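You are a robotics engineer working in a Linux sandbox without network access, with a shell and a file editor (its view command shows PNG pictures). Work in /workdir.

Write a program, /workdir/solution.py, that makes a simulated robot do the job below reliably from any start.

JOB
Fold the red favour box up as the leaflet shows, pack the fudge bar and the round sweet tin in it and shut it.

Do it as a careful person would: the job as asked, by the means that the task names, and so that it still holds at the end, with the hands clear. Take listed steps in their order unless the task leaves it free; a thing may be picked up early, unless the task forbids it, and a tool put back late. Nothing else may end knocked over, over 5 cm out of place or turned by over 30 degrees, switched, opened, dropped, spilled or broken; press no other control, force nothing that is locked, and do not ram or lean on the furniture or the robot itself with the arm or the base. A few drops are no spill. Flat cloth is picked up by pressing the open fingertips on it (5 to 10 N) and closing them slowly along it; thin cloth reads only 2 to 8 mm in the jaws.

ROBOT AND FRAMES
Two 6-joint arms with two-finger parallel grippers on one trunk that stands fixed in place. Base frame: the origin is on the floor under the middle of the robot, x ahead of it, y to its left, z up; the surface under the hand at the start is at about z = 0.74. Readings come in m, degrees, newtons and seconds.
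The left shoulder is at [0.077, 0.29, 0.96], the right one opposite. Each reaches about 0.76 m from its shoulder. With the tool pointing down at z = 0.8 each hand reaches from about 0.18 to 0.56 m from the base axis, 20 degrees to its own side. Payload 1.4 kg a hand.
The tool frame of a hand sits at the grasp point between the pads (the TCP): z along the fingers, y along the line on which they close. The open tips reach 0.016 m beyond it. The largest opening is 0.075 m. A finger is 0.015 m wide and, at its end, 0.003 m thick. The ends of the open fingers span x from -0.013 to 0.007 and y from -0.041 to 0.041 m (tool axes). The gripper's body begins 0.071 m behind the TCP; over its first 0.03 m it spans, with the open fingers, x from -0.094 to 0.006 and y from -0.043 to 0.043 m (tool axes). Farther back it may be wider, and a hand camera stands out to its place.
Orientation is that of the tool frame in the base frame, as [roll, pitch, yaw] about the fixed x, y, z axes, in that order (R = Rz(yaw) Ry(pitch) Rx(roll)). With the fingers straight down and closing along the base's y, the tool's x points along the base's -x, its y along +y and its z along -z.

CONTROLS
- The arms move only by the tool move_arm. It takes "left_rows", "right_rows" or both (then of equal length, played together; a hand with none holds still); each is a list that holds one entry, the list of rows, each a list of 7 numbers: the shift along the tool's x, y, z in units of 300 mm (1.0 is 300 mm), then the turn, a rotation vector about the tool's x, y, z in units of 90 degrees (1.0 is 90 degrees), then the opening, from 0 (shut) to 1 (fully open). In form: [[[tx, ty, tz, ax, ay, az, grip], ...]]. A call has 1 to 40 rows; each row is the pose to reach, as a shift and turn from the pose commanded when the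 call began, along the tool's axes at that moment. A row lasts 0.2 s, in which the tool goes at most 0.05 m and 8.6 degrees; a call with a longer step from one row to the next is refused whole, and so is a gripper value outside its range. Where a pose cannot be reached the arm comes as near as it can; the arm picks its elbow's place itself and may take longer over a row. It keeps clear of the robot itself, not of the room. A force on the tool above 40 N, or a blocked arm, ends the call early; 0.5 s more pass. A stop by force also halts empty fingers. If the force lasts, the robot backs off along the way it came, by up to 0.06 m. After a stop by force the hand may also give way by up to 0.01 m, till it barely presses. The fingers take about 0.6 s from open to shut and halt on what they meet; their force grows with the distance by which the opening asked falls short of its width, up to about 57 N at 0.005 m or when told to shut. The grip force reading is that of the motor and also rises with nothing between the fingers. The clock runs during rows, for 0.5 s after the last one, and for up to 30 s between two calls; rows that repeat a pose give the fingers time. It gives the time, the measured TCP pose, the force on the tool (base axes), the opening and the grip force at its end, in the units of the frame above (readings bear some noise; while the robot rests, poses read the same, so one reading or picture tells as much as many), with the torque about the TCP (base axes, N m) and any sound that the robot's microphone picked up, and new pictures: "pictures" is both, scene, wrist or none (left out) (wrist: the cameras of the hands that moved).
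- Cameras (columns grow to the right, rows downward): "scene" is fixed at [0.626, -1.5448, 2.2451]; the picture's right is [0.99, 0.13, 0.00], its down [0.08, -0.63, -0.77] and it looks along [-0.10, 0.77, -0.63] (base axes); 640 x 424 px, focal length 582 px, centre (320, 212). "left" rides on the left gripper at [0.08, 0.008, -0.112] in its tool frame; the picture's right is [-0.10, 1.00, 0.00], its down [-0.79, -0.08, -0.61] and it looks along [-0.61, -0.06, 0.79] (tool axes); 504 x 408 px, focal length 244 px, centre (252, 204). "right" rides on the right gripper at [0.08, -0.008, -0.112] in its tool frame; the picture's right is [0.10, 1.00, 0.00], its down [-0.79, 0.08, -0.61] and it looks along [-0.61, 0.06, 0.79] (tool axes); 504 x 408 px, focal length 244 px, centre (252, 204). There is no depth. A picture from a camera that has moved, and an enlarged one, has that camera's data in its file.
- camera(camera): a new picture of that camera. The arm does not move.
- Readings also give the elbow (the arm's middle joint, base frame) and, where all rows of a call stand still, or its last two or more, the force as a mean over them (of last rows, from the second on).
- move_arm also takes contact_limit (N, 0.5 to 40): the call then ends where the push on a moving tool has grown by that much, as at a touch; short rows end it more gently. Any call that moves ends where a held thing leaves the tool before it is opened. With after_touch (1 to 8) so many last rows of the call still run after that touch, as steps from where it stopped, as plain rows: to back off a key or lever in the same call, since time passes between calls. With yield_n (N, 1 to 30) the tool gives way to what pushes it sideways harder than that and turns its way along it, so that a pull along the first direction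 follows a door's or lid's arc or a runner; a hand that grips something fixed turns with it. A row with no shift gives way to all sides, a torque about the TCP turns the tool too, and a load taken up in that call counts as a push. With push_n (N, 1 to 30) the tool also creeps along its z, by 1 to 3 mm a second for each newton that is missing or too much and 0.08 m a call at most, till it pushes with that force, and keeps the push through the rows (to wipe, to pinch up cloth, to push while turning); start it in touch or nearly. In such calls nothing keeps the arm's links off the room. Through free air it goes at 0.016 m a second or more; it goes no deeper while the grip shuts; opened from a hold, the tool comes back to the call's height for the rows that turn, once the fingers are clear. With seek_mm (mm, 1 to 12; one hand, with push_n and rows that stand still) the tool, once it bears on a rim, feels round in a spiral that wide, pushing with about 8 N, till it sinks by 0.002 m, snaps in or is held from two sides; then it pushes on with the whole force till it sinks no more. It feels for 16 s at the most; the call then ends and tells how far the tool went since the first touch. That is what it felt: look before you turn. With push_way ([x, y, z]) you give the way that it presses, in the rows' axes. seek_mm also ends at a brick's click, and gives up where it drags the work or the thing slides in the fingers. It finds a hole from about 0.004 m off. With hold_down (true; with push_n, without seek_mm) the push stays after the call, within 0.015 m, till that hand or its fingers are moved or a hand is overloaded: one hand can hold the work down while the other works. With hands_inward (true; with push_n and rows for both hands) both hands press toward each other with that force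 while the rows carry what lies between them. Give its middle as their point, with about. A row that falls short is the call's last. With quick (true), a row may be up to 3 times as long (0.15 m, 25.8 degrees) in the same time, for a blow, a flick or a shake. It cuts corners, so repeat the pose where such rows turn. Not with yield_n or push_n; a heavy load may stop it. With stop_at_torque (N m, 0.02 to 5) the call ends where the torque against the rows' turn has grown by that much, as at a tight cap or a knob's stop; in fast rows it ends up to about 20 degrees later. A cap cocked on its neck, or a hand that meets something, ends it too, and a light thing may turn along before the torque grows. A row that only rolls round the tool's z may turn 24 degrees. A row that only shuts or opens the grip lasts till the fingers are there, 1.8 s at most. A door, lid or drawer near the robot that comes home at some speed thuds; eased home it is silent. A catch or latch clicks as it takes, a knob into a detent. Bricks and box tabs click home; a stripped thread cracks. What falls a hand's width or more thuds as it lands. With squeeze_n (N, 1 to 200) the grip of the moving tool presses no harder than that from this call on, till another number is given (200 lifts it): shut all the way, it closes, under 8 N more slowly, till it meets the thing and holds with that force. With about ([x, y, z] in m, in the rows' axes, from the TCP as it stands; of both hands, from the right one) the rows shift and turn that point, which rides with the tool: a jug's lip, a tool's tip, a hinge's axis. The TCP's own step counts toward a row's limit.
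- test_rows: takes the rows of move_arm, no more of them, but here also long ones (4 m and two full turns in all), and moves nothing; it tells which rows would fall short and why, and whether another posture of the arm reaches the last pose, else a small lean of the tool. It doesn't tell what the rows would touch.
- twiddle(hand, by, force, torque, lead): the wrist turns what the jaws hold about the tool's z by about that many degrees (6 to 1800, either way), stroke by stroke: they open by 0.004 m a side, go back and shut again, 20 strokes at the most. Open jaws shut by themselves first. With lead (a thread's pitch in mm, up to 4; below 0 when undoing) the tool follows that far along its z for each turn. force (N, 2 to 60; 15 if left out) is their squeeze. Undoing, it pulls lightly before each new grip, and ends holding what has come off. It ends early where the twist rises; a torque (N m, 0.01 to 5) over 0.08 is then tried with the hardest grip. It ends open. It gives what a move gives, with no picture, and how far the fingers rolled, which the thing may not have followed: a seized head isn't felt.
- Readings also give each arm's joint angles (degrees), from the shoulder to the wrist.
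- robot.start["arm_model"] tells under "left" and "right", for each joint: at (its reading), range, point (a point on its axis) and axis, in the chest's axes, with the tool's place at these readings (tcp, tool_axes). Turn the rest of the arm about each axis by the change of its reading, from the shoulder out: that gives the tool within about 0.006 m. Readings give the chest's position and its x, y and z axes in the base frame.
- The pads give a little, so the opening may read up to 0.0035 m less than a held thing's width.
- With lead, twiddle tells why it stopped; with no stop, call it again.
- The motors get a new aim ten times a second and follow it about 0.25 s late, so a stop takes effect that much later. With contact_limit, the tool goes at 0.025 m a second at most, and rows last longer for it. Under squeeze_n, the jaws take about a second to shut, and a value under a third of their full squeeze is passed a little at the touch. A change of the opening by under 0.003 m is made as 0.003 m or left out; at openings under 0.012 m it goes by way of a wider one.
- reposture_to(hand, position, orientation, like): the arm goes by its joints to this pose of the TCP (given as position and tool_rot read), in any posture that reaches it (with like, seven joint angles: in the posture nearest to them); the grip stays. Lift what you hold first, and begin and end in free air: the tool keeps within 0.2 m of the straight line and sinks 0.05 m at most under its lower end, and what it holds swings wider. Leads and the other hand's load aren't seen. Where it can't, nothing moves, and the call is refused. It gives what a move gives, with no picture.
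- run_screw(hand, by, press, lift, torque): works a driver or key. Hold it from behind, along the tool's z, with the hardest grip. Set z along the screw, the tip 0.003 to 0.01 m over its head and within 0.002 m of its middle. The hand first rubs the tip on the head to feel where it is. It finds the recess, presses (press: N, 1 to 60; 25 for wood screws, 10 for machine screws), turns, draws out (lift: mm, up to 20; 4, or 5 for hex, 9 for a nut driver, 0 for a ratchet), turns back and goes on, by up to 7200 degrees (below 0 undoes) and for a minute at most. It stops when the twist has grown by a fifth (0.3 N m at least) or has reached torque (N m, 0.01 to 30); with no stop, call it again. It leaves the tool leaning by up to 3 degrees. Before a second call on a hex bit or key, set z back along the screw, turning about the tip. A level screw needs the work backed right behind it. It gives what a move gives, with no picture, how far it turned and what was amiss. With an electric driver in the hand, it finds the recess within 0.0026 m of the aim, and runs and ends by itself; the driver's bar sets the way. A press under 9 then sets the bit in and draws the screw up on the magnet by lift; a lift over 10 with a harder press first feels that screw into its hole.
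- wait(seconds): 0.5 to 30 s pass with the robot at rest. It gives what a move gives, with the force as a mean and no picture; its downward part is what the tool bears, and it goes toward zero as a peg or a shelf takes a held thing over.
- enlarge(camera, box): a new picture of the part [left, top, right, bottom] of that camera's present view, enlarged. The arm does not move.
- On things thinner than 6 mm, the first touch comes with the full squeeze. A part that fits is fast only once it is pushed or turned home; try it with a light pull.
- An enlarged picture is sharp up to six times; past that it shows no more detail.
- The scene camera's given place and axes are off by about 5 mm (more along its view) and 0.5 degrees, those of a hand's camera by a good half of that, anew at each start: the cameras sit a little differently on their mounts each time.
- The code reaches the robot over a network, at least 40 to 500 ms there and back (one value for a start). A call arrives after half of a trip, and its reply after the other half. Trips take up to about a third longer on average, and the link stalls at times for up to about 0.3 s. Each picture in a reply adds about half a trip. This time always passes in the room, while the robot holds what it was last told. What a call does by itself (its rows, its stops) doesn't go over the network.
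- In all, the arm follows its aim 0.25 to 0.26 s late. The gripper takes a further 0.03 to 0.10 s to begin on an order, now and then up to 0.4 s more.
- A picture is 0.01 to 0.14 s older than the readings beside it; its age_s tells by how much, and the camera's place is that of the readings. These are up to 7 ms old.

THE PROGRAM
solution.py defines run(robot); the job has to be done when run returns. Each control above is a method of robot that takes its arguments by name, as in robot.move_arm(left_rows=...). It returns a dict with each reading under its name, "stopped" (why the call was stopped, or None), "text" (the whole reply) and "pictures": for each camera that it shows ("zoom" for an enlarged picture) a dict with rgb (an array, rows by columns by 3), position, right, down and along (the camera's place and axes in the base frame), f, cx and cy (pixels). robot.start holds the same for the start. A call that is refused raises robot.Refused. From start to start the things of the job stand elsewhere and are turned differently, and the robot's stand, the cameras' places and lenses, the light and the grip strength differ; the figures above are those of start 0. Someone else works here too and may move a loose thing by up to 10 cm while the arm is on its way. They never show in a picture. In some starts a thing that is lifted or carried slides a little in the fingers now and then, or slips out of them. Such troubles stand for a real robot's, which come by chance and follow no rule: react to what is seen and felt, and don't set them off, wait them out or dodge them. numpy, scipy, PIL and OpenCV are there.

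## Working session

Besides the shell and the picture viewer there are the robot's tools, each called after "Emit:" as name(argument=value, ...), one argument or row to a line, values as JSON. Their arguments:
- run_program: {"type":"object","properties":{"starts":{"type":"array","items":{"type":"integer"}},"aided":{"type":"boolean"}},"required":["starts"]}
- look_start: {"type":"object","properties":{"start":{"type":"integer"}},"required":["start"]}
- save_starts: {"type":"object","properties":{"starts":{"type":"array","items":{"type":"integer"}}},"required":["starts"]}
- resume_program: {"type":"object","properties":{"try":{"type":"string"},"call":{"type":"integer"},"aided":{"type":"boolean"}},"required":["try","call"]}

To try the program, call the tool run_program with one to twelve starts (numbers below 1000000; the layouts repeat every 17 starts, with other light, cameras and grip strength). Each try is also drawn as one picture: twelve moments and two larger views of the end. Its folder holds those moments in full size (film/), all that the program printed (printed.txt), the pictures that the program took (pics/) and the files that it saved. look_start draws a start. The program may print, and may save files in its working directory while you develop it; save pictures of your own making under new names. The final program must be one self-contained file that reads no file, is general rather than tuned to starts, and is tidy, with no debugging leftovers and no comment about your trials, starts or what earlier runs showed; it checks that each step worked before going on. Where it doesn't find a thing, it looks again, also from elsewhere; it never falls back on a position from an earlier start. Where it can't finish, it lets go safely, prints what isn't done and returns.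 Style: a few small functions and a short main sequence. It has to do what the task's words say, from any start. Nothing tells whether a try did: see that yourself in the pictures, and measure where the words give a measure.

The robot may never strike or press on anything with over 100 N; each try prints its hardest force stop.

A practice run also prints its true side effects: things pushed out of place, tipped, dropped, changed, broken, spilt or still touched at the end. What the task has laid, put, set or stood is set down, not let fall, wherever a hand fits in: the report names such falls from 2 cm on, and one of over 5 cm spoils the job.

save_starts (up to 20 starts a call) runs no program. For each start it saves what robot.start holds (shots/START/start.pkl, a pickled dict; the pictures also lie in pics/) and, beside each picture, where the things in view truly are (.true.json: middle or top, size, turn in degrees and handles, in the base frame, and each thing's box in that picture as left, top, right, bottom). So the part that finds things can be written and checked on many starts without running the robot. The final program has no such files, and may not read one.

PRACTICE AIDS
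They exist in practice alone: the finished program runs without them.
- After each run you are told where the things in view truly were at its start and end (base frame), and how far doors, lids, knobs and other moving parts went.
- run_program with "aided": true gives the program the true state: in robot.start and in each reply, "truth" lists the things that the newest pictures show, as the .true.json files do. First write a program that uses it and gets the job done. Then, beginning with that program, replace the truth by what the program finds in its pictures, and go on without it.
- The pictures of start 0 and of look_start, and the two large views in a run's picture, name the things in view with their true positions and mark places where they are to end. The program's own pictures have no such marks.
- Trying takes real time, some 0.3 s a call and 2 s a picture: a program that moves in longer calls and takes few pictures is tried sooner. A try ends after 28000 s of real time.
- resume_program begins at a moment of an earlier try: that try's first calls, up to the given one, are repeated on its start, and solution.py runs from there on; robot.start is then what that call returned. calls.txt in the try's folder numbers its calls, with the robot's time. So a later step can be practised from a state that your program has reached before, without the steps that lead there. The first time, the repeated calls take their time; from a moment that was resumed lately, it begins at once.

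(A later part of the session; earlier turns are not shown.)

```bash
cd /workdir/dev; cat e6b.py; echo ------------; cat util.py; cat last.sh; cat dry.py
```

```text
def run6(robot):
    b=Bot(robot);c=Ctl(b);B=b.box();L,R='left','right';tip=[0,0,.016]
    T=B@at([-0.07,-0.02,0.003],tool([0.2,-0.2,-1],[0,-1,0]),tip)
    T=B@at([0.035,0.05,0.003],tool([0.3,-0.25,-1],[-1,0,0]),tip)
    b.repose(L,pose([0,0,0.1])@T);c.calib(L,'z0');b.grip[L]=0;dz=c.touch(L,T,tip);c.show(L,tip,dz)
    c.path(L,[pose([0,0,dz])@T]*3,F=[0,0,-22]);c.show(L,tip,'hold');B=b.box()
    Rr=tool([0,0.3,-1],[1,0,0])
    b.grip[R]=.4;pt=[0,0.015*(-1 if Rr[2,1]>0 else 1),0.016]
    P=lambda y,z,Rr=Rr:B@at([0.035,-y,z],Rr,pt)
    b.repose(R,pose([0.3,-.1,.9],P(0,0)[:3,:3]));b.go(R,P(0.14,0.06));c.calib(R,'z1');dz=c.touch(R,P(0.14,0),pt);c.show(R,pt,dz)
    for x in [0.136,0.132,0.128,0.124,0.12,0.116]:
        c.path(R,[P(x,dz)]);c.show(R,pt,x)
    tipzoom(b,R,'z2',pt)
    r=0.065;arc=lambda a:P(0.0665+(x-0.0665)*np.cos(np.radians(a)),dz+r*np.sin(np.radians(a)))
    for a in [5,10,20,30,45,60]:
        c.path(R,[arc(a-2.5),arc(a)]);c.show(R,pt,a)
        if a==10: tipzoom(b,R,'z3',pt)
    c.path(R,[P(0.14,0.06)]);c.show(R,pt,'off')
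    c.path(R,[P(0.14,dz+.003)]);c.show(R,pt,'low')
    if b.T['front wall']['now']<5 and hasattr(robot,'call'): return
    R2=tool([0,1,-1],[1,0,0])
    for a in [60,90,120,140]:
        t=np.radians(np.linspace(5,a,8));r=0.045
        c.path(R,[P(0.14,dz+0.005,R2)]+[P(0.0665+r*np.cos(u),dz+r*np.sin(u),R2) for u in t]);c.show(R,pt,a)
        c.path(R,[P(0.0665+r*np.cos(u),dz+r*np.sin(u),R2) for u in t[::-1]]+[P(0.14,dz+0.005,R2)]);c.show(R,pt,'back')
    b.take(robot.wait(seconds=5));c.show(R,pt,'wait')
------------
import numpy as np, cv2, pickle, json, glob, os
from PIL import Image
def start(s): return pickle.load(open(f'/workdir/shots/{s}/start.pkl','rb'))
def truth(s):
    o={}
    for c in ['scene','left','right']:
        for x in json.load(open(f'/workdir/shots/{s}/pics/000_{c}.true.json'))['things']: o[x['name']]=x
    return o
def loadpic(p):
    d=json.load(open(p.replace('.png','.json')))
    d={k:(np.array(v) if isinstance(v,list) else v) for k,v in d.items()}
    d['rgb']=np.array(Image.open(p).convert('RGB')); return d
def proj(p,X):
    d=np.asarray(X,float)-p['position']; z=d@p['along']
    return np.stack([p['cx']+p['f']*(d@p['right'])/z,p['cy']+p['f']*(d@p['down'])/z],-1)
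def montage(ims,cols,path,scale=1):
    ims=[Image.open(i) if isinstance(i,str) else (Image.fromarray(i) if isinstance(i,np.ndarray) else i) for i in ims]
    w=max(i.width for i in ims);h=max(i.height for i in ims)
    W=Image.new('RGB',(w*cols,h*((len(ims)+cols-1)//cols)))
    for k,i in enumerate(ims): W.paste(i,(w*(k%cols),h*(k//cols)))
    if scale!=1: W=W.resize((int(W.width*scale),int(W.height*scale)),Image.LANCZOS)
    W.save(path)
#!/bin/bash
# print last run's output and make a montage of its z*.png
d=$(ls -d /workdir/runs/* | sort -V | tail -1); echo $d
[ -z "$Q" ] && cut -c1-${W:-260} $d/log.txt
cd /workdir/dev; python3 -c "
from util import *
import re
f=sorted(glob.glob('$d/z*.png'),key=lambda s:[int(x) for x in re.findall(r'\d+',os.path.basename(s))])
if f: montage(f,${1:-3},'/workdir/pics/z.png',${2:-1})
"
import sys,os,numpy as np
sys.path.insert(0,'/workdir/dev')
from util import start,truth
from scipy.spatial.transform import Rotation as Rot
os.makedirs('/tmp/dry',exist_ok=True);os.chdir('/tmp/dry')
G={};exec(open('/workdir/solution.py').read(),G)
class M:
    def __init__(s,n):
        s.start=start(n);s.start['truth']=list(truth(n).values());s.r=dict(s.start);s.n=0
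        s.T={h:G['pose'](s.r[h+'_position'],G['rot']('xyz',s.r[h+'_tool_rot'])) for h in('left','right')}
    def set(s,h,T):
        s.T[h]=T;s.r[h+'_position']=T[:3,3].round(4).tolist();s.r[h+'_tool_rot']=Rot.from_matrix(T[:3,:3]).as_euler('xyz',degrees=True).tolist()
        q=G['joints'](h,T)
        if abs(q[3])>86 or abs(q[4])>86 or abs(q[5])>116 or q[6]<3 or q[2]>173: print('LIMIT call',s.n,h,T[:3,3].round(3),q.round())
    def reposture_to(s,hand,position,orientation):
        s.n+=1;s.set(hand,G['pose'](position,G['rot']('xyz',orientation)));return dict(s.r)
    def move_arm(s,left_rows=None,right_rows=None,**k):
        s.n+=1
        for h,rows in(('left',left_rows),('right',right_rows)):
            if rows:
                r=np.array(rows[0][-1]);s.set(h,s.T[h]@G['pose'](r[:3]*.3,Rot.from_rotvec(r[3:6]*90,degrees=True).as_matrix()))
        return dict(s.r)
    def enlarge(s,**k): s.n+=1;return {'pictures':{'zoom':s.start['pictures']['scene']}}
    def camera(s,**k): s.n+=1;return dict(s.r)
    def wait(s,**k): s.n+=1;return dict(s.r)
m=M(int(sys.argv[1]));G['run'](m);print('calls',m.n)
```

View /workdir/start0/pics/000_scene.png

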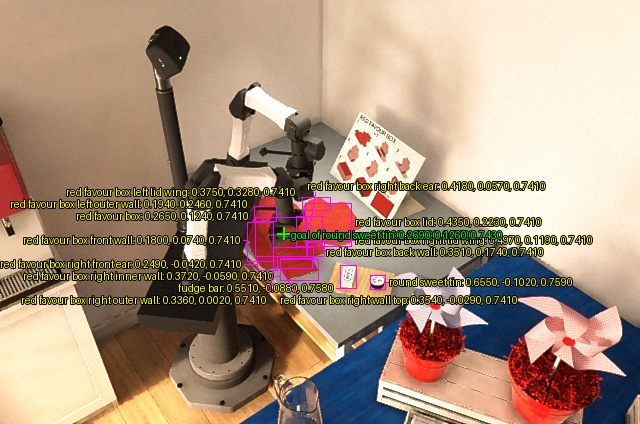

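```bash
cd /workdir; ls pics; cat dev/e6.py | head -40; python3 -c "
import sys; sys.path.insert(0,'dev')
from util import *
for s in range(17):
    t=truth(s); b=t['red favour box']; print(s,b['centre'],b['yaw'],[ (k[:8],v.get('centre',v.get('top'))) for k,v in t.items() if 'fudge' in k or 'tin' in k])
print(json.dumps(truth(0),indent=0)[:2500])
"
```

```text
blank.png
lay.png
m0.png
m1.png
z.png
def run(robot):
    b=Bot(robot);c=Ctl(b);B=b.box();L,R='left','right';tip=[0,0,.016]
    T=B@at([-0.07,-0.02,0.003],tool([0.2,-0.2,-1],[0,-1,0]),tip)
    T=B@at([0.035,0.05,0.003],tool([0.3,-0.25,-1],[-1,0,0]),tip)
    b.repose(L,pose([0,0,0.1])@T);c.calib(L,'z0');b.grip[L]=0;dz=c.touch(L,T,tip);c.show(L,tip,dz)
    c.path(L,[pose([0,0,dz])@T]*3,F=[0,0,-22]);c.show(L,tip,'hold');B=b.box()
    Rr=tool([0,0.3,-1],[1,0,0])
    b.grip[R]=.4;pt=[0,0.015*(-1 if Rr[2,1]>0 else 1),0.016]
    P=lambda y,z,Rr=Rr:B@at([0.035,-y,z],Rr,pt)
    b.repose(R,P(0.14,0.06));c.calib(R,'z1');dz=c.touch(R,P(0.14,0),pt);c.show(R,pt,dz)
    for x in [0.136,0.132,0.128,0.124,0.12,0.116]:
        c.path(R,[P(x,dz)]);c.show(R,pt,x)
    tipzoom(b,R,'z2',pt)
    r=0.065;arc=lambda a:P(0.0665+(x-0.0665)*np.cos(np.radians(a)),dz+r*np.sin(np.radians(a)))
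    for a in [5,10,20,30,45,60]:
        c.path(R,[arc(a-2.5),arc(a)]);c.show(R,pt,a)
        if a==10: tipzoom(b,R,'z3',pt)
    c.path(R,[P(0.14,0.06)]);c.show(R,pt,'off')
    c.path(R,[P(0.14,dz+.003)]);c.show(R,pt,'low')
    if b.T['front wall']['now']<5 and hasattr(robot,'call'): return
    R2=tool([0,1,-1],[1,0,0])
    for a in [60,90,120,140]:
        t=np.radians(np.linspace(5,a,8));r=0.045
        c.path(R,[P(0.14,dz+0.005,R2)]+[P(0.0665+r*np.cos(u),dz+r*np.sin(u),R2) for u in t]);c.show(R,pt,a)
        c.path(R,[P(0.0665+r*np.cos(u),dz+r*np.sin(u),R2) for u in t[::-1]]+[P(0.14,dz+0.005,R2)]);c.show(R,pt,'back')
    b.take(robot.wait(seconds=5));c.show(R,pt,'wait')
0 [0.265, 0.124, 0.741] -60.0 [('fudge ba', [0.551, -0.088, 0.758]), ('round sw', [0.655, -0.102, 0.759])]
1 [0.318, 0.222, 0.741] -29.0 [('fudge ba', [0.715, -0.003, 0.758]), ('round sw', [0.649, 0.078, 0.759])]
2 [0.269, 0.249, 0.741] -28.0 [('fudge ba', [0.633, 0.028, 0.758]), ('round sw', [0.556, -0.043, 0.759])]
3 [0.285, -0.061, 0.741] -72.0 [('fudge ba', [0.325, -0.537, 0.758]), ('round sw', [0.414, -0.48, 0.759])]
4 [0.262, 0.148, 0.741] -34.0 [('fudge ba', [0.612, -0.092, 0.758]), ('round sw', [0.708, -0.133, 0.759])]
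5 [0.261, 0.248, 0.741] -32.0 [('fudge ba', [0.459, -0.063, 0.758]), ('round sw', [0.463, -0.168, 0.759])]
6 [0.387, 0.187, 0.741] -58.0 [('fudge ba', [0.384, -0.223, 0.758]), ('round sw', [0.489, -0.223, 0.759]), ('small ti', [0.312, -0.728, 0.925])]
7 [0.28, 0.199, 0.741] -78.0 [('fudge ba', [0.629, -0.1, 0.758]), ('round sw', [0.571, -0.013, 0.759])]
8 [0.314, 0.193, 0.741] -7.0 [('fudge ba', [0.491, -0.024, 0.758]), ('round sw', [0.583, -0.074, 0.759])]
9 [0.395, 0.23, 0.741] -80.0 [('fudge ba', [0.452, -0.164, 0.758]), ('round sw', [0.526, -0.239, 0.759]), ('small ti', [0.362, -0.678, 0.925])]
10 [0.265, 0.15, 0.741] -37.0 [('fudge ba', [0.592, -0.046, 0.758]), ('round sw', [0.637, -0.141, 0.759])]
11 [0.367, 0.196, 0.741] -89.0 [('fudge ba', [0.439, -0.191, 0.758]), ('round sw', [0.356, -0.255, 0.759])]
12 [0.444, 0.228, 0.741] -76.0 [('fudge ba', [0.495, -0.188, 0.758]), ('round sw', [0.434, -0.274, 0.759]), ('small ti', [0.362, -0.678, 0.925])]
13 [0.354, 0.257, 0.741] -62.0 [('fudge ba', [0.577, -0.054, 0.758]), ('round sw', [0.629, 0.037, 0.759])]
14 [0.358, 0.186, 0.741] -72.0 [('fudge ba', [0.646, -0.065, 0.758]), ('round sw', [0.691, -0.16, 0.759])]
15 [0.346, 0.249, 0.741] -38.0 [('fudge ba', [0.623, -0.015, 0.758]), ('round sw', [0.645, -0.118, 0.759])]
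16 [0.415, 0.213, 0.741] -58.0 [('fudge ba', [0.499, -0.256, 0.758]), ('round sw', [0.515, -0.152, 0.759]), ('small ti', [0.362, -0.678, 0.925])]
{
"red favour box": {
"name": "red favour box",
"centre": [
0.265,
0.124,
0.741
],
"size": [
0.216,
0.133,
0.003
],
"yaw": -60.0,
"tilt": 0,
"foot_top_z": [
0.74,
0.743
],
"box": [
352,
0,
504,
147
]
},
"fudge bar": {
"name": "fudge bar",
"centre": [
0.551,
-0.088,
0.758
],
"size": [
0.09,
0.044,
0.019
],
"yaw": -94.0,
"tilt": 0,
"foot_top_z": [
0.749,
0.768
],
"box": [
231,
220,
284,
246
]
},
"red favour box inside": {
"name": "red favour box inside",
"top": [
0.269,
0.126,
0.743
],
"size": [
0.172,
0.106
],
"yaw": -60.0
},
"round sweet tin": {
"name": "round sweet tin",
"centre": [
0.655,
-0.102,
0.759
],
"size": [
0.054,
0.054,
0.02
],
"yaw": -98.0,
"tilt": 0,
"foot_top_z": [
0.749,
0.769
],
"box": [
233,
256,
259,
278
]
},
"red favour box right inner wall": {
"name": "red favour box right inner wall",
"centre": [
0.372,
-0.059,
0.741
],
"handles": [
[
0.384,
-0.08,
0.741
]
],
"moves": "turns",
"axis": [
-0.86,
-0.5,
0.0
],
"pivot": [
0.356,
-0.032,
0.741
],
"now": 0.0,
"shut_open": [
90.0,
0.0
],
"box": [
247,
84,
321,
179
]
},
"red favour box right front ear": {
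"name": "red favour box right front ear",
"centre": [
0.249,
-0.042,
0.741
],
"handles": [
[
0.265,
-0.061,
0.741
]
],
"moves": "turns",
"axis": [
-0.86,
-0.5,
0.0
],
"pivot": [
0.232,
-0.017,
0.741
],
"now": -0.0,
"shut_open": [
90.0,
0.0
],
"box": [
288,
0,
355,
73
]
},
"red favour box right wall top": {
"name": "red favour box right wall top",
"centre": [
0.354,
-0.029,
0.741
],
"moves": "turns",
"axis": [
-0.86,
-0.5,
0.0
],
"pivot": [
0.353,
-0.026,
0.741
],
"now": 0.0,
"shut_open": [
90.0,
0.0
],
"box": [
293,
82,
325,
165
]
},
"red favour box right outer wall": {
"name": "red favour box right outer wall",
"centre": [
0.336,
0.002,
0.741
],
"moves": "turns",
"axis": [
-0.86,
-0.5,
0.0
],
"pivot": [
0.32,
0.03,
0.741
],
"now": 0.0,
"shut_open": [
90.0,
0.0
],
"box": [
296,
51,
370,
165
]
},
"red favour box back wall": {
"name": "red favour box back wall",
"centre": [
0.351,
0.174,
0.741
],
"moves": "turns",
"axis": [
0.5,
-0.86,
0.0
],
"pivot": [
0.323,
0.157,
0.741
],
"now": -0.0,
"shut_open": [
90.0,
0.0
],
"box": [
372,
92,
504,
178
]
},
"red favour box right back ear": {
"name": "red favour box right back ear",
"centre": [
0.418,
0.057,
0.741
],
"handles": [
[
0.427,
0.033,
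0.741
]
],
"moves": "turns",
"axis": [
-0.86,
-0.5,
0.0
],
"pivot": [
0.404,
0.083,
0.741
],
"now": 0.0,
"shut_open": [
90.0,
0.0
],
"box": [
331,
147,
378,
185
]
},
"red favour box front wall": {
"name": "red favo
```

```bash
cd /workdir/dev; cat lib0.py lib1.py e6.py > ../solution.py; python3 dry.py 16; python3 dry.py 6
```

```text
calls 34
calls 34
```

Emit:
run_program(
  starts=[16],
  aided=true,
)

```text
start 16: the program ran to its end; ended at 24 s after 25 calls; force stops 0; side effects: favour is still touched; picture: runs/016_start16/film.png
truly, at the start (base frame, m): red favour box middle [0.415, 0.213, 0.741], turned -58.0 degrees; fudge bar middle [0.499, -0.256, 0.758], turned -5.0 degrees; red favour box inside top [0.419, 0.215, 0.743], turned -58.0 degrees; round sweet tin middle [0.515, -0.152, 0.759], turned -9.0 degrees; shredded paper tuft middle [0.378, -0.616, 0.983], turned -60.0 degrees; shredded paper tuft middle [0.299, -0.661, 0.983], turned -60.0 degrees; red favour box front wall middle [0.331, 0.161, 0.741], turned to 0.0 degrees (shut 90.0, open 0.0); left small pail handle middle [0.397, -0.658, 0.929], turned to -0.0 degrees (shut 0.0, open 266.0); small tin pail middle [0.362, -0.678, 0.925], turned -60.0 degrees; shredded paper tuft middle [0.424, -0.695, 0.983], turned -60.0 degrees; red favour box left front ear middle [0.261, 0.277, 0.741], turned to -0.0 degrees (shut 90.0, open 0.0); shredded paper tuft middle [0.345, -0.741, 0.983], turned -60.0 degrees; red favour box right front ear middle [0.403, 0.047, 0.741], turned to -0.0 degrees (shut 90.0, open 0.0); red favour box left outer wall middle [0.341, 0.333, 0.741], turned to 0.0 degrees (shut 90.0, open 0.0); red favour box right outer wall middle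 [0.489, 0.093, 0.741], turned to 0.0 degrees (shut 90.0, open 0.0); red favour box left wall top middle [0.323, 0.364, 0.741], turned to 0.0 degrees (shut 90.0, open 0.0)
truly, at the end (base frame, m): red favour box middle [0.417, 0.213, 0.741], turned -58.0 degrees; fudge bar middle [0.499, -0.256, 0.758], turned -5.0 degrees; red favour box inside top [0.421, 0.215, 0.743], turned -58.0 degrees; round sweet tin middle [0.515, -0.152, 0.759], turned -9.0 degrees; red favour box front wall middle [0.334, 0.161, 0.742], turned to 0.3 degrees (shut 90.0, open 0.0); red favour box back wall middle [0.501, 0.266, 0.741], turned to 0.0 degrees (shut 90.0, open 0.0); red favour box right front ear middle [0.406, 0.047, 0.742], turned to -0.0 degrees (shut 90.0, open 0.0); red favour box right back ear middle [0.572, 0.151, 0.742], turned to 0.0 degrees (shut 90.0, open 0.0); red favour box right outer wall middle [0.492, 0.094, 0.742], turned to 0.1 degrees (shut 90.0, open 0.0); red favour box lid middle [0.584, 0.318, 0.742], turned to 0.0 degrees (shut 90.0, open 0.0); red favour box right wall top middle [0.511, 0.063, 0.742], turned to -0.0 degrees (shut 90.0, open 0.0); red favour box left back ear middle [0.428, 0.379, 0.742], turned to 0.0 degrees (shut 90.0, open 0.0); red favour box right lid wing middle [0.649, 0.216, 0.742], turned to 0.0 degrees (shut 90.0, open 0.0); red favour box left front ear middle [0.263, 0.275, 0.742], turned to -0.0 degrees (shut 90.0, open 0.0); red favour box left outer wall middle [0.342, 0.333, 0.742], turned to 0.1 degrees (shut 90.0, open 0.0); red favour box right inner wall middle [0.53, 0.034, 0.742], turned to -0.0 degrees (shut 90.0, open 0.0)
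truly, parts that move: red favour box front wall turns from 90 (shut) to 0 (open) degrees: 0 at the start, 0 to 4 on the way, 0.3 at the end; left small pail handle turns from 0 (shut) to 266 (open) degrees: -0 at the start, -0 to -0 on the way, -0 at the end; red favour box left front ear turns from 90 (shut) to 0 (open) degrees: -0 at the start, -0 to -0 on the way, -0 at the end; red favour box right front ear turns from 90 (shut) to 0 (open) degrees: -0 at the start, -0 to -0 on the way, -0 at the end; red favour box left outer wall turns from 90 (shut) to 0 (open) degrees: 0 at the start, 0 to 0.1 on the way, 0.1 at the end; red favour box right outer wall turns from 90 (shut) to 0 (open) degrees: 0 at the start, 0 to 0.1 on the way, 0.1 at the end; red favour box left wall top turns from 90 (shut) to 0 (open) degrees: 0 at the start, 0 to 0 on the way, 0 at the end; red favour box back wall turns from 90 (shut) to 0 (open) degrees: -0 at the start, -0 to 2.8 on the way, 0 at the end
```

```bash
cd /workdir/dev; ./last.sh 2
```

```text
/workdir/runs/016_start16
calib left 97 0.06 [ 1.   0.1  1.8  1.4 -1.4  0. ]
4 0.004672155252548271 tip [33.2 48.5  7.7] l m-c 0 -1 0 F 0 -1 0 [415 213 1 -58 0] 
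5 hold tip [32.5 49.7  4. ] l m-c 6 -6 14 F 0 0 22 [415 213 1 -58 0] 
calib right 74 0.07 [ 2.5  1.5  0.1 -3.4 -3.   3.9]
9 -0.0003021478676453748 tip [  38.8 -141.3   -0.2] r m-c 2 0 0 F 2 -3 1 [415 213 1 -58 0] 
10 0.136 tip [  35.1 -134.    -0.7] r m-c 1 -1 1 F 1 -4 2 [415 213 1 -58 0] 
11 0.132 tip [  35.8 -134.1   -0.9] r m-c 0 -2 1 F 1 -5 3 [415 213 1 -58 0] 
12 0.128 tip [  36.1 -134.    -1.1] r m-c 0 -6 1 F 0 -7 4 [415 213 1 -58 0] 
13 0.124 tip [  36.4 -133.5   -1.3] r m-c 0 -9 1 F 0 -8 6 [415 213 1 -58 0] 
14 0.12 tip [  36.7 -133.4   -1.5] r m-c 0 -13 0 F 0 -8 7 [415 213 1 -58 0] 
15 0.116 tip [  36.9 -133.1   -1.3] r m-c 0 -16 0 F 0 -10 7 [415 213 1 -58 0] 
17 5 tip [  36.6 -131.9    1. ] r m-c 2 -16 -10 F 1 -4 -1 [416 213 2 -58 0] 
18 10 tip [  36.2 -132.1    4.6] r m-c 2 -16 -12 F 0 -4 -3 [417 213 2 -58 0] fw:2
20 20 tip [  36.3 -131.2   15.9] r m-c 2 -18 -11 F -1 -4 -3 [417 213 5 -58 3] bw:3 fw:4
21 30 tip [  36.1 -119.7   29. ] r m-c 2 -10 -8 F 0 2 -1 [417 213 1 -58 0] 
22 45 tip [  32.8 -101.8   44.1] r m-c -2 1 1 F 3 -4 1 [417 213 1 -58 0] 
23 60 tip [ 33.3 -91.6  54.6] r m-c -2 1 1 F 3 -5 0 [417 213 1 -58 0] 
24 off tip [  35.  -147.4   56.4] r m-c 2 -5 -6 F -2 4 -2 [417 213 1 -58 0] 
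25 low tip [  36.4 -149.4   -0.5] r m-c 2 -5 1 F 1 -2 3 [417 213 1 -58 0] 
```

View /workdir/pics/z.png

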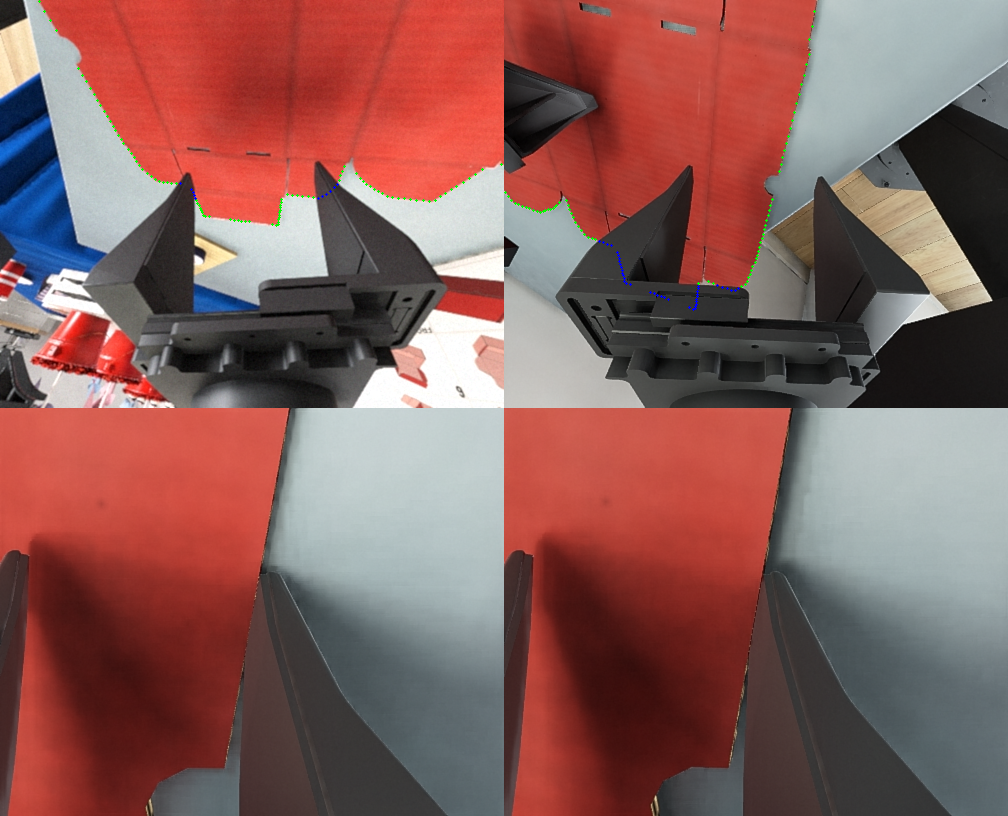

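```bash
cd /workdir/dev; cat > e8.py <<'E'
def run(robot):
    b=Bot(robot);c=Ctl(b);B=b.box();L,R='left','right'
    Rr=lambda a:tool([0,-np.sin(np.radians(a)),-np.cos(np.radians(a))],[-1,0,0])
    sg=1 if Rr(0)[1,1]>0 else -1
    pt=[0,sg*.0375,.016]
    T=B@at([-0.05,-0.0615,0.003],Rr(-2.2),pt)
    b.repose(L,pose([0,0,0.09])@T);c.calib(L,'z0');dz=c.touch(L,T,pt);c.show(L,pt,dz)
    dz=0
    c.path(L,[pose([0,0,dz])@T]*3,F=[0,0,-12]);c.show(L,pt,'hold')
    c.path(L,[pose([0,0,dz])@T]*6,F=[0,0,-12],grip=.8,squeeze_n=8);c.show(L,pt,b.r['left_gripper_width']);snap(b,L,'z1')
    pt=[0,sg*b.r['left_gripper_width']/2,.016]
    for a in [5,10,20,30,40,50,60]:
        c.path(L,[B@at([-0.05,-0.0615,0.003],Rr(u),pt) for u in(a-5,a)],F=[0,0,-14]);c.show(L,pt,f"{a} {b.r['left_gripper_width']} {b.r['left_grip_force']}")
        if a==30: snap(b,L,'z2')
    T=B@at([-0.05,-0.0615,0.003],Rr(60),pt)
    c.path(L,[T]*3,F=[0,0,-5],grip=1);c.show(L,pt,'open')
    c.path(L,[B@at([-0.05,-0.04,0.03],Rr(60),pt),B@at([-0.05,-0.04,0.1],Rr(0),pt)]);c.show(L,pt,'off')
    if b.T['front wall']['now']<5 and hasattr(robot,'call'): return
    pt=[0,0,.016];b.grip[L]=0
    P=lambda y,z,a=-25:B@at([-0.05,-y,z],Rr(a),pt)
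    c.path(L,[P(.15,.1)])
    for a in [60,90,120,150]:
        t=np.radians(np.linspace(5,a,10));r=0.055
        c.path(L,[P(0.145,0.005)]+[P(0.0665+r*np.cos(u),r*np.sin(u)+.002) for u in t]);c.show(L,pt,a)
        c.path(L,[P(0.0665+r*np.cos(u),r*np.sin(u)+.002) for u in t[::-1]]+[P(0.145,0.005)]);c.show(L,pt,'back')
    b.take(robot.wait(seconds=5));c.show(L,pt,'wait')
E
cat lib0.py lib1.py e8.py > ../solution.py; python3 dry.py 16
```

```text
LIMIT call 15 left [0.348 0.224 0.754] [-5. 71. 66. 90. 31. 72. 53.]
LIMIT call 16 left [0.338 0.222 0.773] [-5. 71. 66. 95. 32. 70. 53.]
calls 27
```

Emit:
run_program(
  starts=[16],
  aided=true,
)

```text
start 16: the program ran to its end; ended at 23 s after 17 calls; force stops 1, the hardest at 47 N; side effects: favour is still touched; picture: runs/017_start16/film.png
truly, at the start (base frame, m): red favour box middle [0.415, 0.213, 0.741], turned -58.0 degrees; fudge bar middle [0.499, -0.256, 0.758], turned -5.0 degrees; red favour box inside top [0.419, 0.215, 0.743], turned -58.0 degrees; round sweet tin middle [0.515, -0.152, 0.759], turned -9.0 degrees; shredded paper tuft middle [0.378, -0.616, 0.983], turned -60.0 degrees; shredded paper tuft middle [0.299, -0.661, 0.983], turned -60.0 degrees; red favour box front wall middle [0.331, 0.161, 0.741], turned to 0.0 degrees (shut 90.0, open 0.0); left small pail handle middle [0.397, -0.658, 0.929], turned to -0.0 degrees (shut 0.0, open 266.0); small tin pail middle [0.362, -0.678, 0.925], turned -60.0 degrees; shredded paper tuft middle [0.424, -0.695, 0.983], turned -60.0 degrees; red favour box left front ear middle [0.261, 0.277, 0.741], turned to -0.0 degrees (shut 90.0, open 0.0); shredded paper tuft middle [0.345, -0.741, 0.983], turned -60.0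 degrees; red favour box right front ear middle [0.403, 0.047, 0.741], turned to -0.0 degrees (shut 90.0, open 0.0); red favour box left outer wall middle [0.341, 0.333, 0.741], turned to 0.0 degrees (shut 90.0, open 0.0); red favour box right outer wall middle [0.489, 0.093, 0.741], turned to 0.0 degrees (shut 90.0, open 0.0); red favour box left wall top middle [0.323, 0.364, 0.741], turned to 0.0 degrees (shut 90.0, open 0.0)
truly, at the end (base frame, m): red favour box middle [0.409, 0.214, 0.742], turned -57.0 degrees; fudge bar middle [0.499, -0.256, 0.758], turned -5.0 degrees; red favour box inside top [0.412, 0.216, 0.743], turned -57.0 degrees; round sweet tin middle [0.515, -0.152, 0.759], turned -9.0 degrees; red favour box front wall middle [0.326, 0.161, 0.742], turned to 0.7 degrees (shut 90.0, open 0.0); red favour box left front ear middle [0.254, 0.275, 0.743], turned to 1.3 degrees (shut 90.0, open 0.0); red favour box left outer wall middle [0.333, 0.333, 0.742], turned to 0.6 degrees (shut 90.0, open 0.0); red favour box left wall top middle [0.313, 0.363, 0.742], turned to 0.1 degrees (shut 90.0, open 0.0); red favour box left inner wall middle [0.294, 0.393, 0.743], turned to 0.1 degrees (shut 90.0, open 0.0); red favour box back wall middle [0.492, 0.268, 0.742], turned to -0.0 degrees (shut 90.0, open 0.0); red favour box left back ear middle [0.418, 0.381, 0.742], turned to 1.3 degrees (shut 90.0, open 0.0); red favour box right front ear middle [0.399, 0.048, 0.742], turned to -0.0 degrees (shut 90.0, open 0.0); red favour box right outer wall middle [0.485, 0.096, 0.742], turned to 0.0 degrees (shut 90.0, open 0.0); shredded paper tuft middle [0.378, -0.616, 0.983], turned -60.0 degrees; shredded paper tuft middle [0.299, -0.661, 0.983],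 turned -60.0 degrees; red favour box right wall top middle [0.504, 0.065, 0.742], turned to -0.0 degrees (shut 90.0, open 0.0)
truly, parts that move: red favour box front wall turns from 90 (shut) to 0 (open) degrees: 0 at the start, 0 to 0.7 on the way, 0.7 at the end; left small pail handle turns from 0 (shut) to 266 (open) degrees: -0 at the start, -0 to -0 on the way, -0 at the end; red favour box left front ear turns from 90 (shut) to 0 (open) degrees: -0 at the start, -0 to 1.4 on the way, 1.3 at the end; red favour box right front ear turns from 90 (shut) to 0 (open) degrees: -0 at the start, -0 to -0 on the way, -0 at the end; red favour box left outer wall turns from 90 (shut) to 0 (open) degrees: 0 at the start, 0 to 1.3 on the way, 0.6 at the end; red favour box right outer wall turns from 90 (shut) to 0 (open) degrees: 0 at the start, -0.2 to 0.1 on the way, 0 at the end; red favour box left wall top turns from 90 (shut) to 0 (open) degrees: 0 at the start, 0 to 0.1 on the way, 0.1 at the end; red favour box left inner wall turns from 90 (shut) to 0 (open) degrees: 0 at the start, 0 to 0.1 on the way, 0.1 at the end
```

```bash
cd /workdir/dev; ./last.sh 3
```

```text
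/workdir/runs/017_start16
calib left 68 0.05 [ 2.5 -3.1  3.1  1.  -1.6 -0.6]
4 0.001460677872808902 tip [-54.4 -63.1   4.3] l m-c -2 -1 0 F 1 -1 2 [415 213 2 -58 0] 
5 hold tip [-54.9 -64.    2.8] l m-c -6 0 6 F 2 0 23 [415 213 1 -58 0] 
6 0.07 tip [-54.6 -61.9   3. ] l m-c -6 0 6 F 3 -3 21 [413 212 2 -58 0] 
8 5 0.0617 0.2 tip [-54.1 -60.1   3.3] l m-c -7 -3 5 F 0 -3 15 [413 212 2 -58 0] fw:1
9 10 0.0614 0.0 tip [-54.5 -59.7   3.2] l m-c -8 -5 6 F -1 -2 15 [413 212 2 -58 0] fw:1
10 20 0.0614 0.2 tip [-54.6 -59.2   3.6] l m-c -9 -10 9 F -1 -2 14 [413 212 2 -58 0] fw:1
11 30 0.0614 0.0 tip [-54.8 -58.8   3.5] l m-c -10 -14 13 F -1 0 14 [413 212 2 -58 0] fw:1
13 40 0.0611 0.0 tip [-54.9 -59.1   3.4] l m-c -10 -17 18 F 0 0 13 [413 212 2 -58 0] fw:1
14 50 0.0611 0.0 tip [-54.8 -59.2   3.7] l m-c -9 -17 25 F -1 -1 10 [413 212 2 -58 0] fw:1
  NOTE 15 stops so far: 1, the hardest at 47 N
  NOTE 15 stopped in row 2 (left hand): the force on the tool passed its limit at 47 N (the readings are from after the stop); the commanded pose is now the measured one
STOP stopped in row 2 (left hand): the force on the tool passed its limit a
15 60 0.0571 0.0 tip [-56.7 -59.3   6.2] l m-c 0 0 0 F 1 3 0 [408 212 4 -58 1] fw:1 lbe:1 lfe:1 low:1
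  NOTE 16 left hand out of reach, approached as far as the arm can: row 1 (row 1: joint 4 at its end (1 is at the shoulder); short by 0.01 m and 4.0 degrees)
  NOTE 16 stops so far: 1, the hardest at 47 N
16 open tip [-56.9 -63.7  11.8] l m-c -7 -15 19 F 3 -1 4 [409 214 2 -57 0] fw:1 lbe:1 lfe:1
  NOTE 17 left hand out of reach, approached as far as the arm can: row 1 (row 1: joint 4 at its end (1 is at the shoulder); short by 0.021 m and 1.0 degrees)
  NOTE 17 stops so far: 1, the hardest at 47 N
17 off tip [-56.9 -63.7  11.8] l m-c -3 2 -64 F 2 0 3 [409 214 2 -57 0] fw:1 lbe:1 lfe:1
```

View /workdir/pics/z.png

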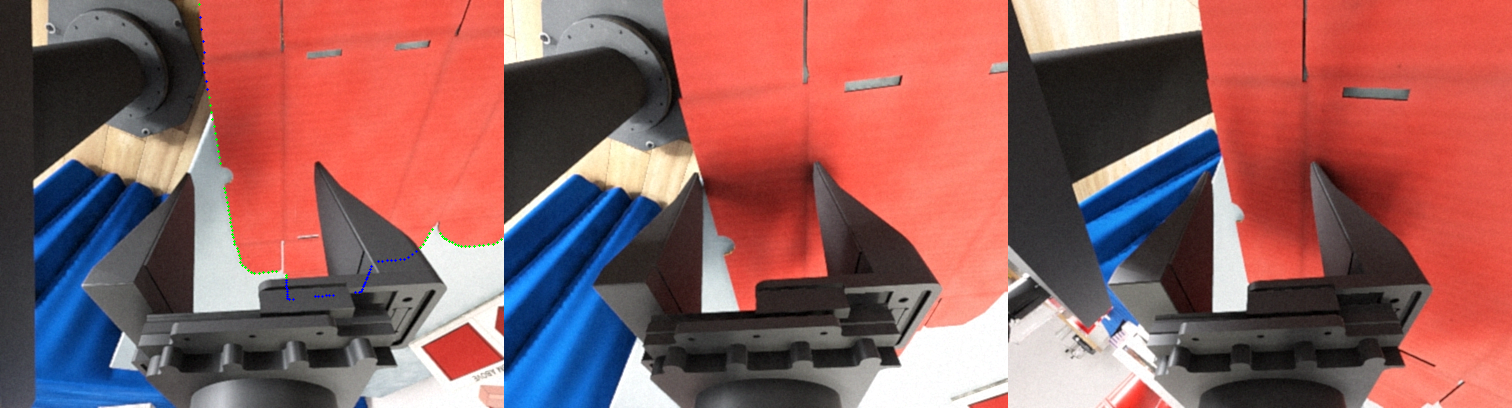

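View /workdir/runs/017_start16/film.png

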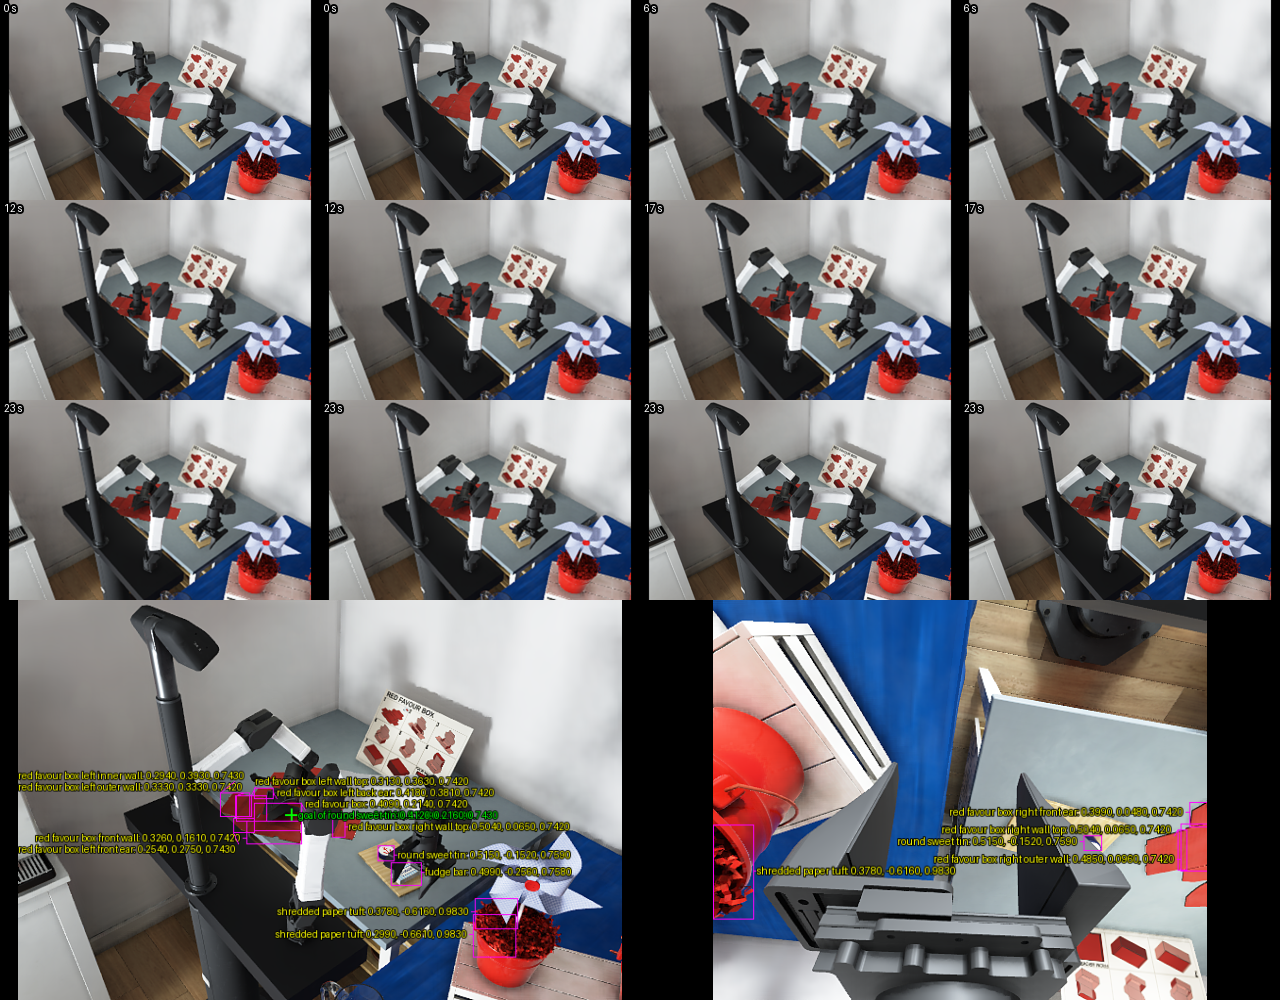

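```bash
cd /workdir/dev; cat > e8.py <<'E'
def run(robot):
    b=Bot(robot);c=Ctl(b);B=b.box();L,R='left','right'
    Rr=lambda a:tool([0,-np.sin(np.radians(a)),-np.cos(np.radians(a))],[-1,0,0])
    sg=1 if Rr(0)[1,1]>0 else -1
    X=0.03
    def sh(tag):
        w=b.r['left_gripper_width'];M=inv(b.box())@c.true(L)
        b.show(L,f"{tag} w {w} gf {b.r['left_grip_force']} in {(M@[0,sg*w/2,.016,1]*1000)[1:3].round(1)} out {(M@[0,-sg*w/2,.016,1]*1000)[1:3].round(1)}")
    for k,(t0,sq,F) in enumerate([(-1.6,8,8),(-2.4,12,8),(-3,16,10)]):
        pt=[0,sg*.0375,.016];B=b.box()
        T=B@at([X,-0.0615,0.003],Rr(t0),pt)
        if k==0: b.repose(L,pose([0,0,0.07])@T)
        c.path(L,[pose([0,0,0.05])@T],grip=1);c.calib(L,'z0');dz=c.touch(L,T,pt);sh(f'touch {dz:.4f}')
        T=pose([0,0,dz])@T
        c.path(L,[T]*3,F=[0,0,-F]);sh('hold')
        c.path(L,[T]*8,F=[0,0,-F],grip=.75,squeeze_n=sq);sh('sq');tipzoom(b,L,f'z{k+1}',[0,-sg*.035,.016],25)
        pt=[0,sg*b.r['left_gripper_width']/2,.016]
        c.path(L,[B@at([X,-0.0615,0.003+dz],Rr(u),pt) for u in (0,4,10)],F=[0,0,-F-6]);sh(10)
        c.path(L,[B@at([X,-0.0615,0.003+dz],Rr(u),pt) for u in (17,24,31,38,45)],F=[0,0,-F-6]);sh(45)
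        c.path(L,[B@at([X,-0.0615,0.003+dz],Rr(45),pt)]*3,F=[0,0,-5],grip=1);sh('open')
        c.path(L,[B@at([X,-0.05,0.03],Rr(45),pt),B@at([X,-0.06,0.1],Rr(0),pt)]);sh('off')
        if b.T['front wall']['now']>5: break
    if b.T['front wall']['now']<5 and hasattr(robot,'call'): return
    pt=[0,0,.016];b.grip[L]=0
    P=lambda y,z,a=-25:B@at([X,-y,z],Rr(a),pt)
    c.path(L,[P(.15,.1)])
    for a in [60,90,120,150]:
        t=np.radians(np.linspace(5,a,10));r=0.055
        c.path(L,[P(0.145,0.005)]+[P(0.0665+r*np.cos(u),r*np.sin(u)+.002) for u in t]);c.show(L,pt,a)
        c.path(L,[P(0.0665+r*np.cos(u),r*np.sin(u)+.002) for u in t[::-1]]+[P(0.145,0.005)]);c.show(L,pt,'back')
    b.take(robot.wait(seconds=5));c.show(L,pt,'wait')
E
cat lib0.py lib1.py e8.py > ../solution.py; python3 dry.py 16
```

```text
calls 44
```

Emit:
run_program(
  starts=[16],
  aided=true,
)

```text
start 16: the program ran to its end; ended at 48 s after 34 calls; force stops 2, the hardest at 63 N; side effects: none; picture: runs/018_start16/film.png
truly, at the start (base frame, m): red favour box middle [0.415, 0.213, 0.741], turned -58.0 degrees; fudge bar middle [0.499, -0.256, 0.758], turned -5.0 degrees; red favour box inside top [0.419, 0.215, 0.743], turned -58.0 degrees; round sweet tin middle [0.515, -0.152, 0.759], turned -9.0 degrees; shredded paper tuft middle [0.378, -0.616, 0.983], turned -60.0 degrees; shredded paper tuft middle [0.299, -0.661, 0.983], turned -60.0 degrees; red favour box front wall middle [0.331, 0.161, 0.741], turned to 0.0 degrees (shut 90.0, open 0.0); left small pail handle middle [0.397, -0.658, 0.929], turned to -0.0 degrees (shut 0.0, open 266.0); small tin pail middle [0.362, -0.678, 0.925], turned -60.0 degrees; shredded paper tuft middle [0.424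, -0.695, 0.983], turned -60.0 degrees; red favour box left front ear middle [0.261, 0.277, 0.741], turned to -0.0 degrees (shut 90.0, open 0.0); shredded paper tuft middle [0.345, -0.741, 0.983], turned -60.0 degrees; red favour box right front ear middle [0.403, 0.047, 0.741], turned to -0.0 degrees (shut 90.0, open 0.0); red favour box left outer wall middle [0.341, 0.333, 0.741], turned to 0.0 degrees (shut 90.0, open 0.0); red favour box right outer wall middle [0.489, 0.093, 0.741], turned to 0.0 degrees (shut 90.0, open 0.0); red favour box left wall top middle [0.323, 0.364, 0.741], turned to 0.0 degrees (shut 90.0, open 0.0)
truly, at the end (base frame, m): red favour box middle [0.371, 0.212, 0.742], turned -59.0 degrees; fudge bar middle [0.499, -0.256, 0.758], turned -5.0 degrees; round sweet tin middle [0.515, -0.152, 0.759], turned -9.0 degrees; red favour box front wall middle [0.286, 0.161, 0.743], turned to 3.1 degrees (shut 90.0, open 0.0); red favour box right front ear middle [0.357, 0.046, 0.743], turned to 0.5 degrees (shut 90.0, open 0.0); red favour box left front ear middle [0.217, 0.277, 0.744], turned to 0.6 degrees (shut 90.0, open 0.0); red favour box right outer wall middle [0.444, 0.092, 0.742], turned to 0.1 degrees (shut 90.0, open 0.0); shredded paper tuft middle [0.378, -0.616, 0.983], turned -60.0 degrees; red favour box right wall top middle [0.463, 0.061, 0.742], turned to 0.2 degrees (shut 90.0, open 0.0); shredded paper tuft middle [0.299, -0.661, 0.983], turned -60.0 degrees; red favour box left outer wall middle [0.297, 0.333, 0.742], turned to 0.6 degrees (shut 90.0, open 0.0); red favour box right inner wall middle [0.481, 0.031, 0.742], turned to -0.0 degrees (shut 90.0, open 0.0); red favour box back wall middle [0.455, 0.264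, 0.742], turned to -0.0 degrees (shut 90.0, open 0.0); left small pail handle middle [0.397, -0.658, 0.929], turned to -0.0 degrees (shut 0.0, open 266.0); small tin pail middle [0.362, -0.678, 0.925], turned -60.0 degrees; red favour box left wall top middle [0.279, 0.363, 0.742], turned to 1.1 degrees (shut 90.0, open 0.0)
truly, parts that move: red favour box front wall turns from 90 (shut) to 0 (open) degrees: 0 at the start, 0 to 12.5 on the way, 3.1 at the end; left small pail handle turns from 0 (shut) to 266 (open) degrees: -0 at the start, -0 to -0 on the way, -0 at the end; red favour box left front ear turns from 90 (shut) to 0 (open) degrees: -0 at the start, -0 to 0.7 on the way, 0.6 at the end; red favour box right front ear turns from 90 (shut) to 0 (open) degrees: -0 at the start, -0 to 2.3 on the way, 0.5 at the end; red favour box left outer wall turns from 90 (shut) to 0 (open) degrees: 0 at the start, -0.2 to 0.6 on the way, 0.6 at the end; red favour box right outer wall turns from 90 (shut) to 0 (open) degrees: 0 at the start, 0 to 2.7 on the way, 0.1 at the end; red favour box left wall top turns from 90 (shut) to 0 (open) degrees: 0 at the start, -0.1 to 1.1 on the way, 1.1 at the end; red favour box right wall top turns from 90 (shut) to 0 (open) degrees: 0 at the start, -0.1 to 0.2 on the way, 0.2 at the end
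```

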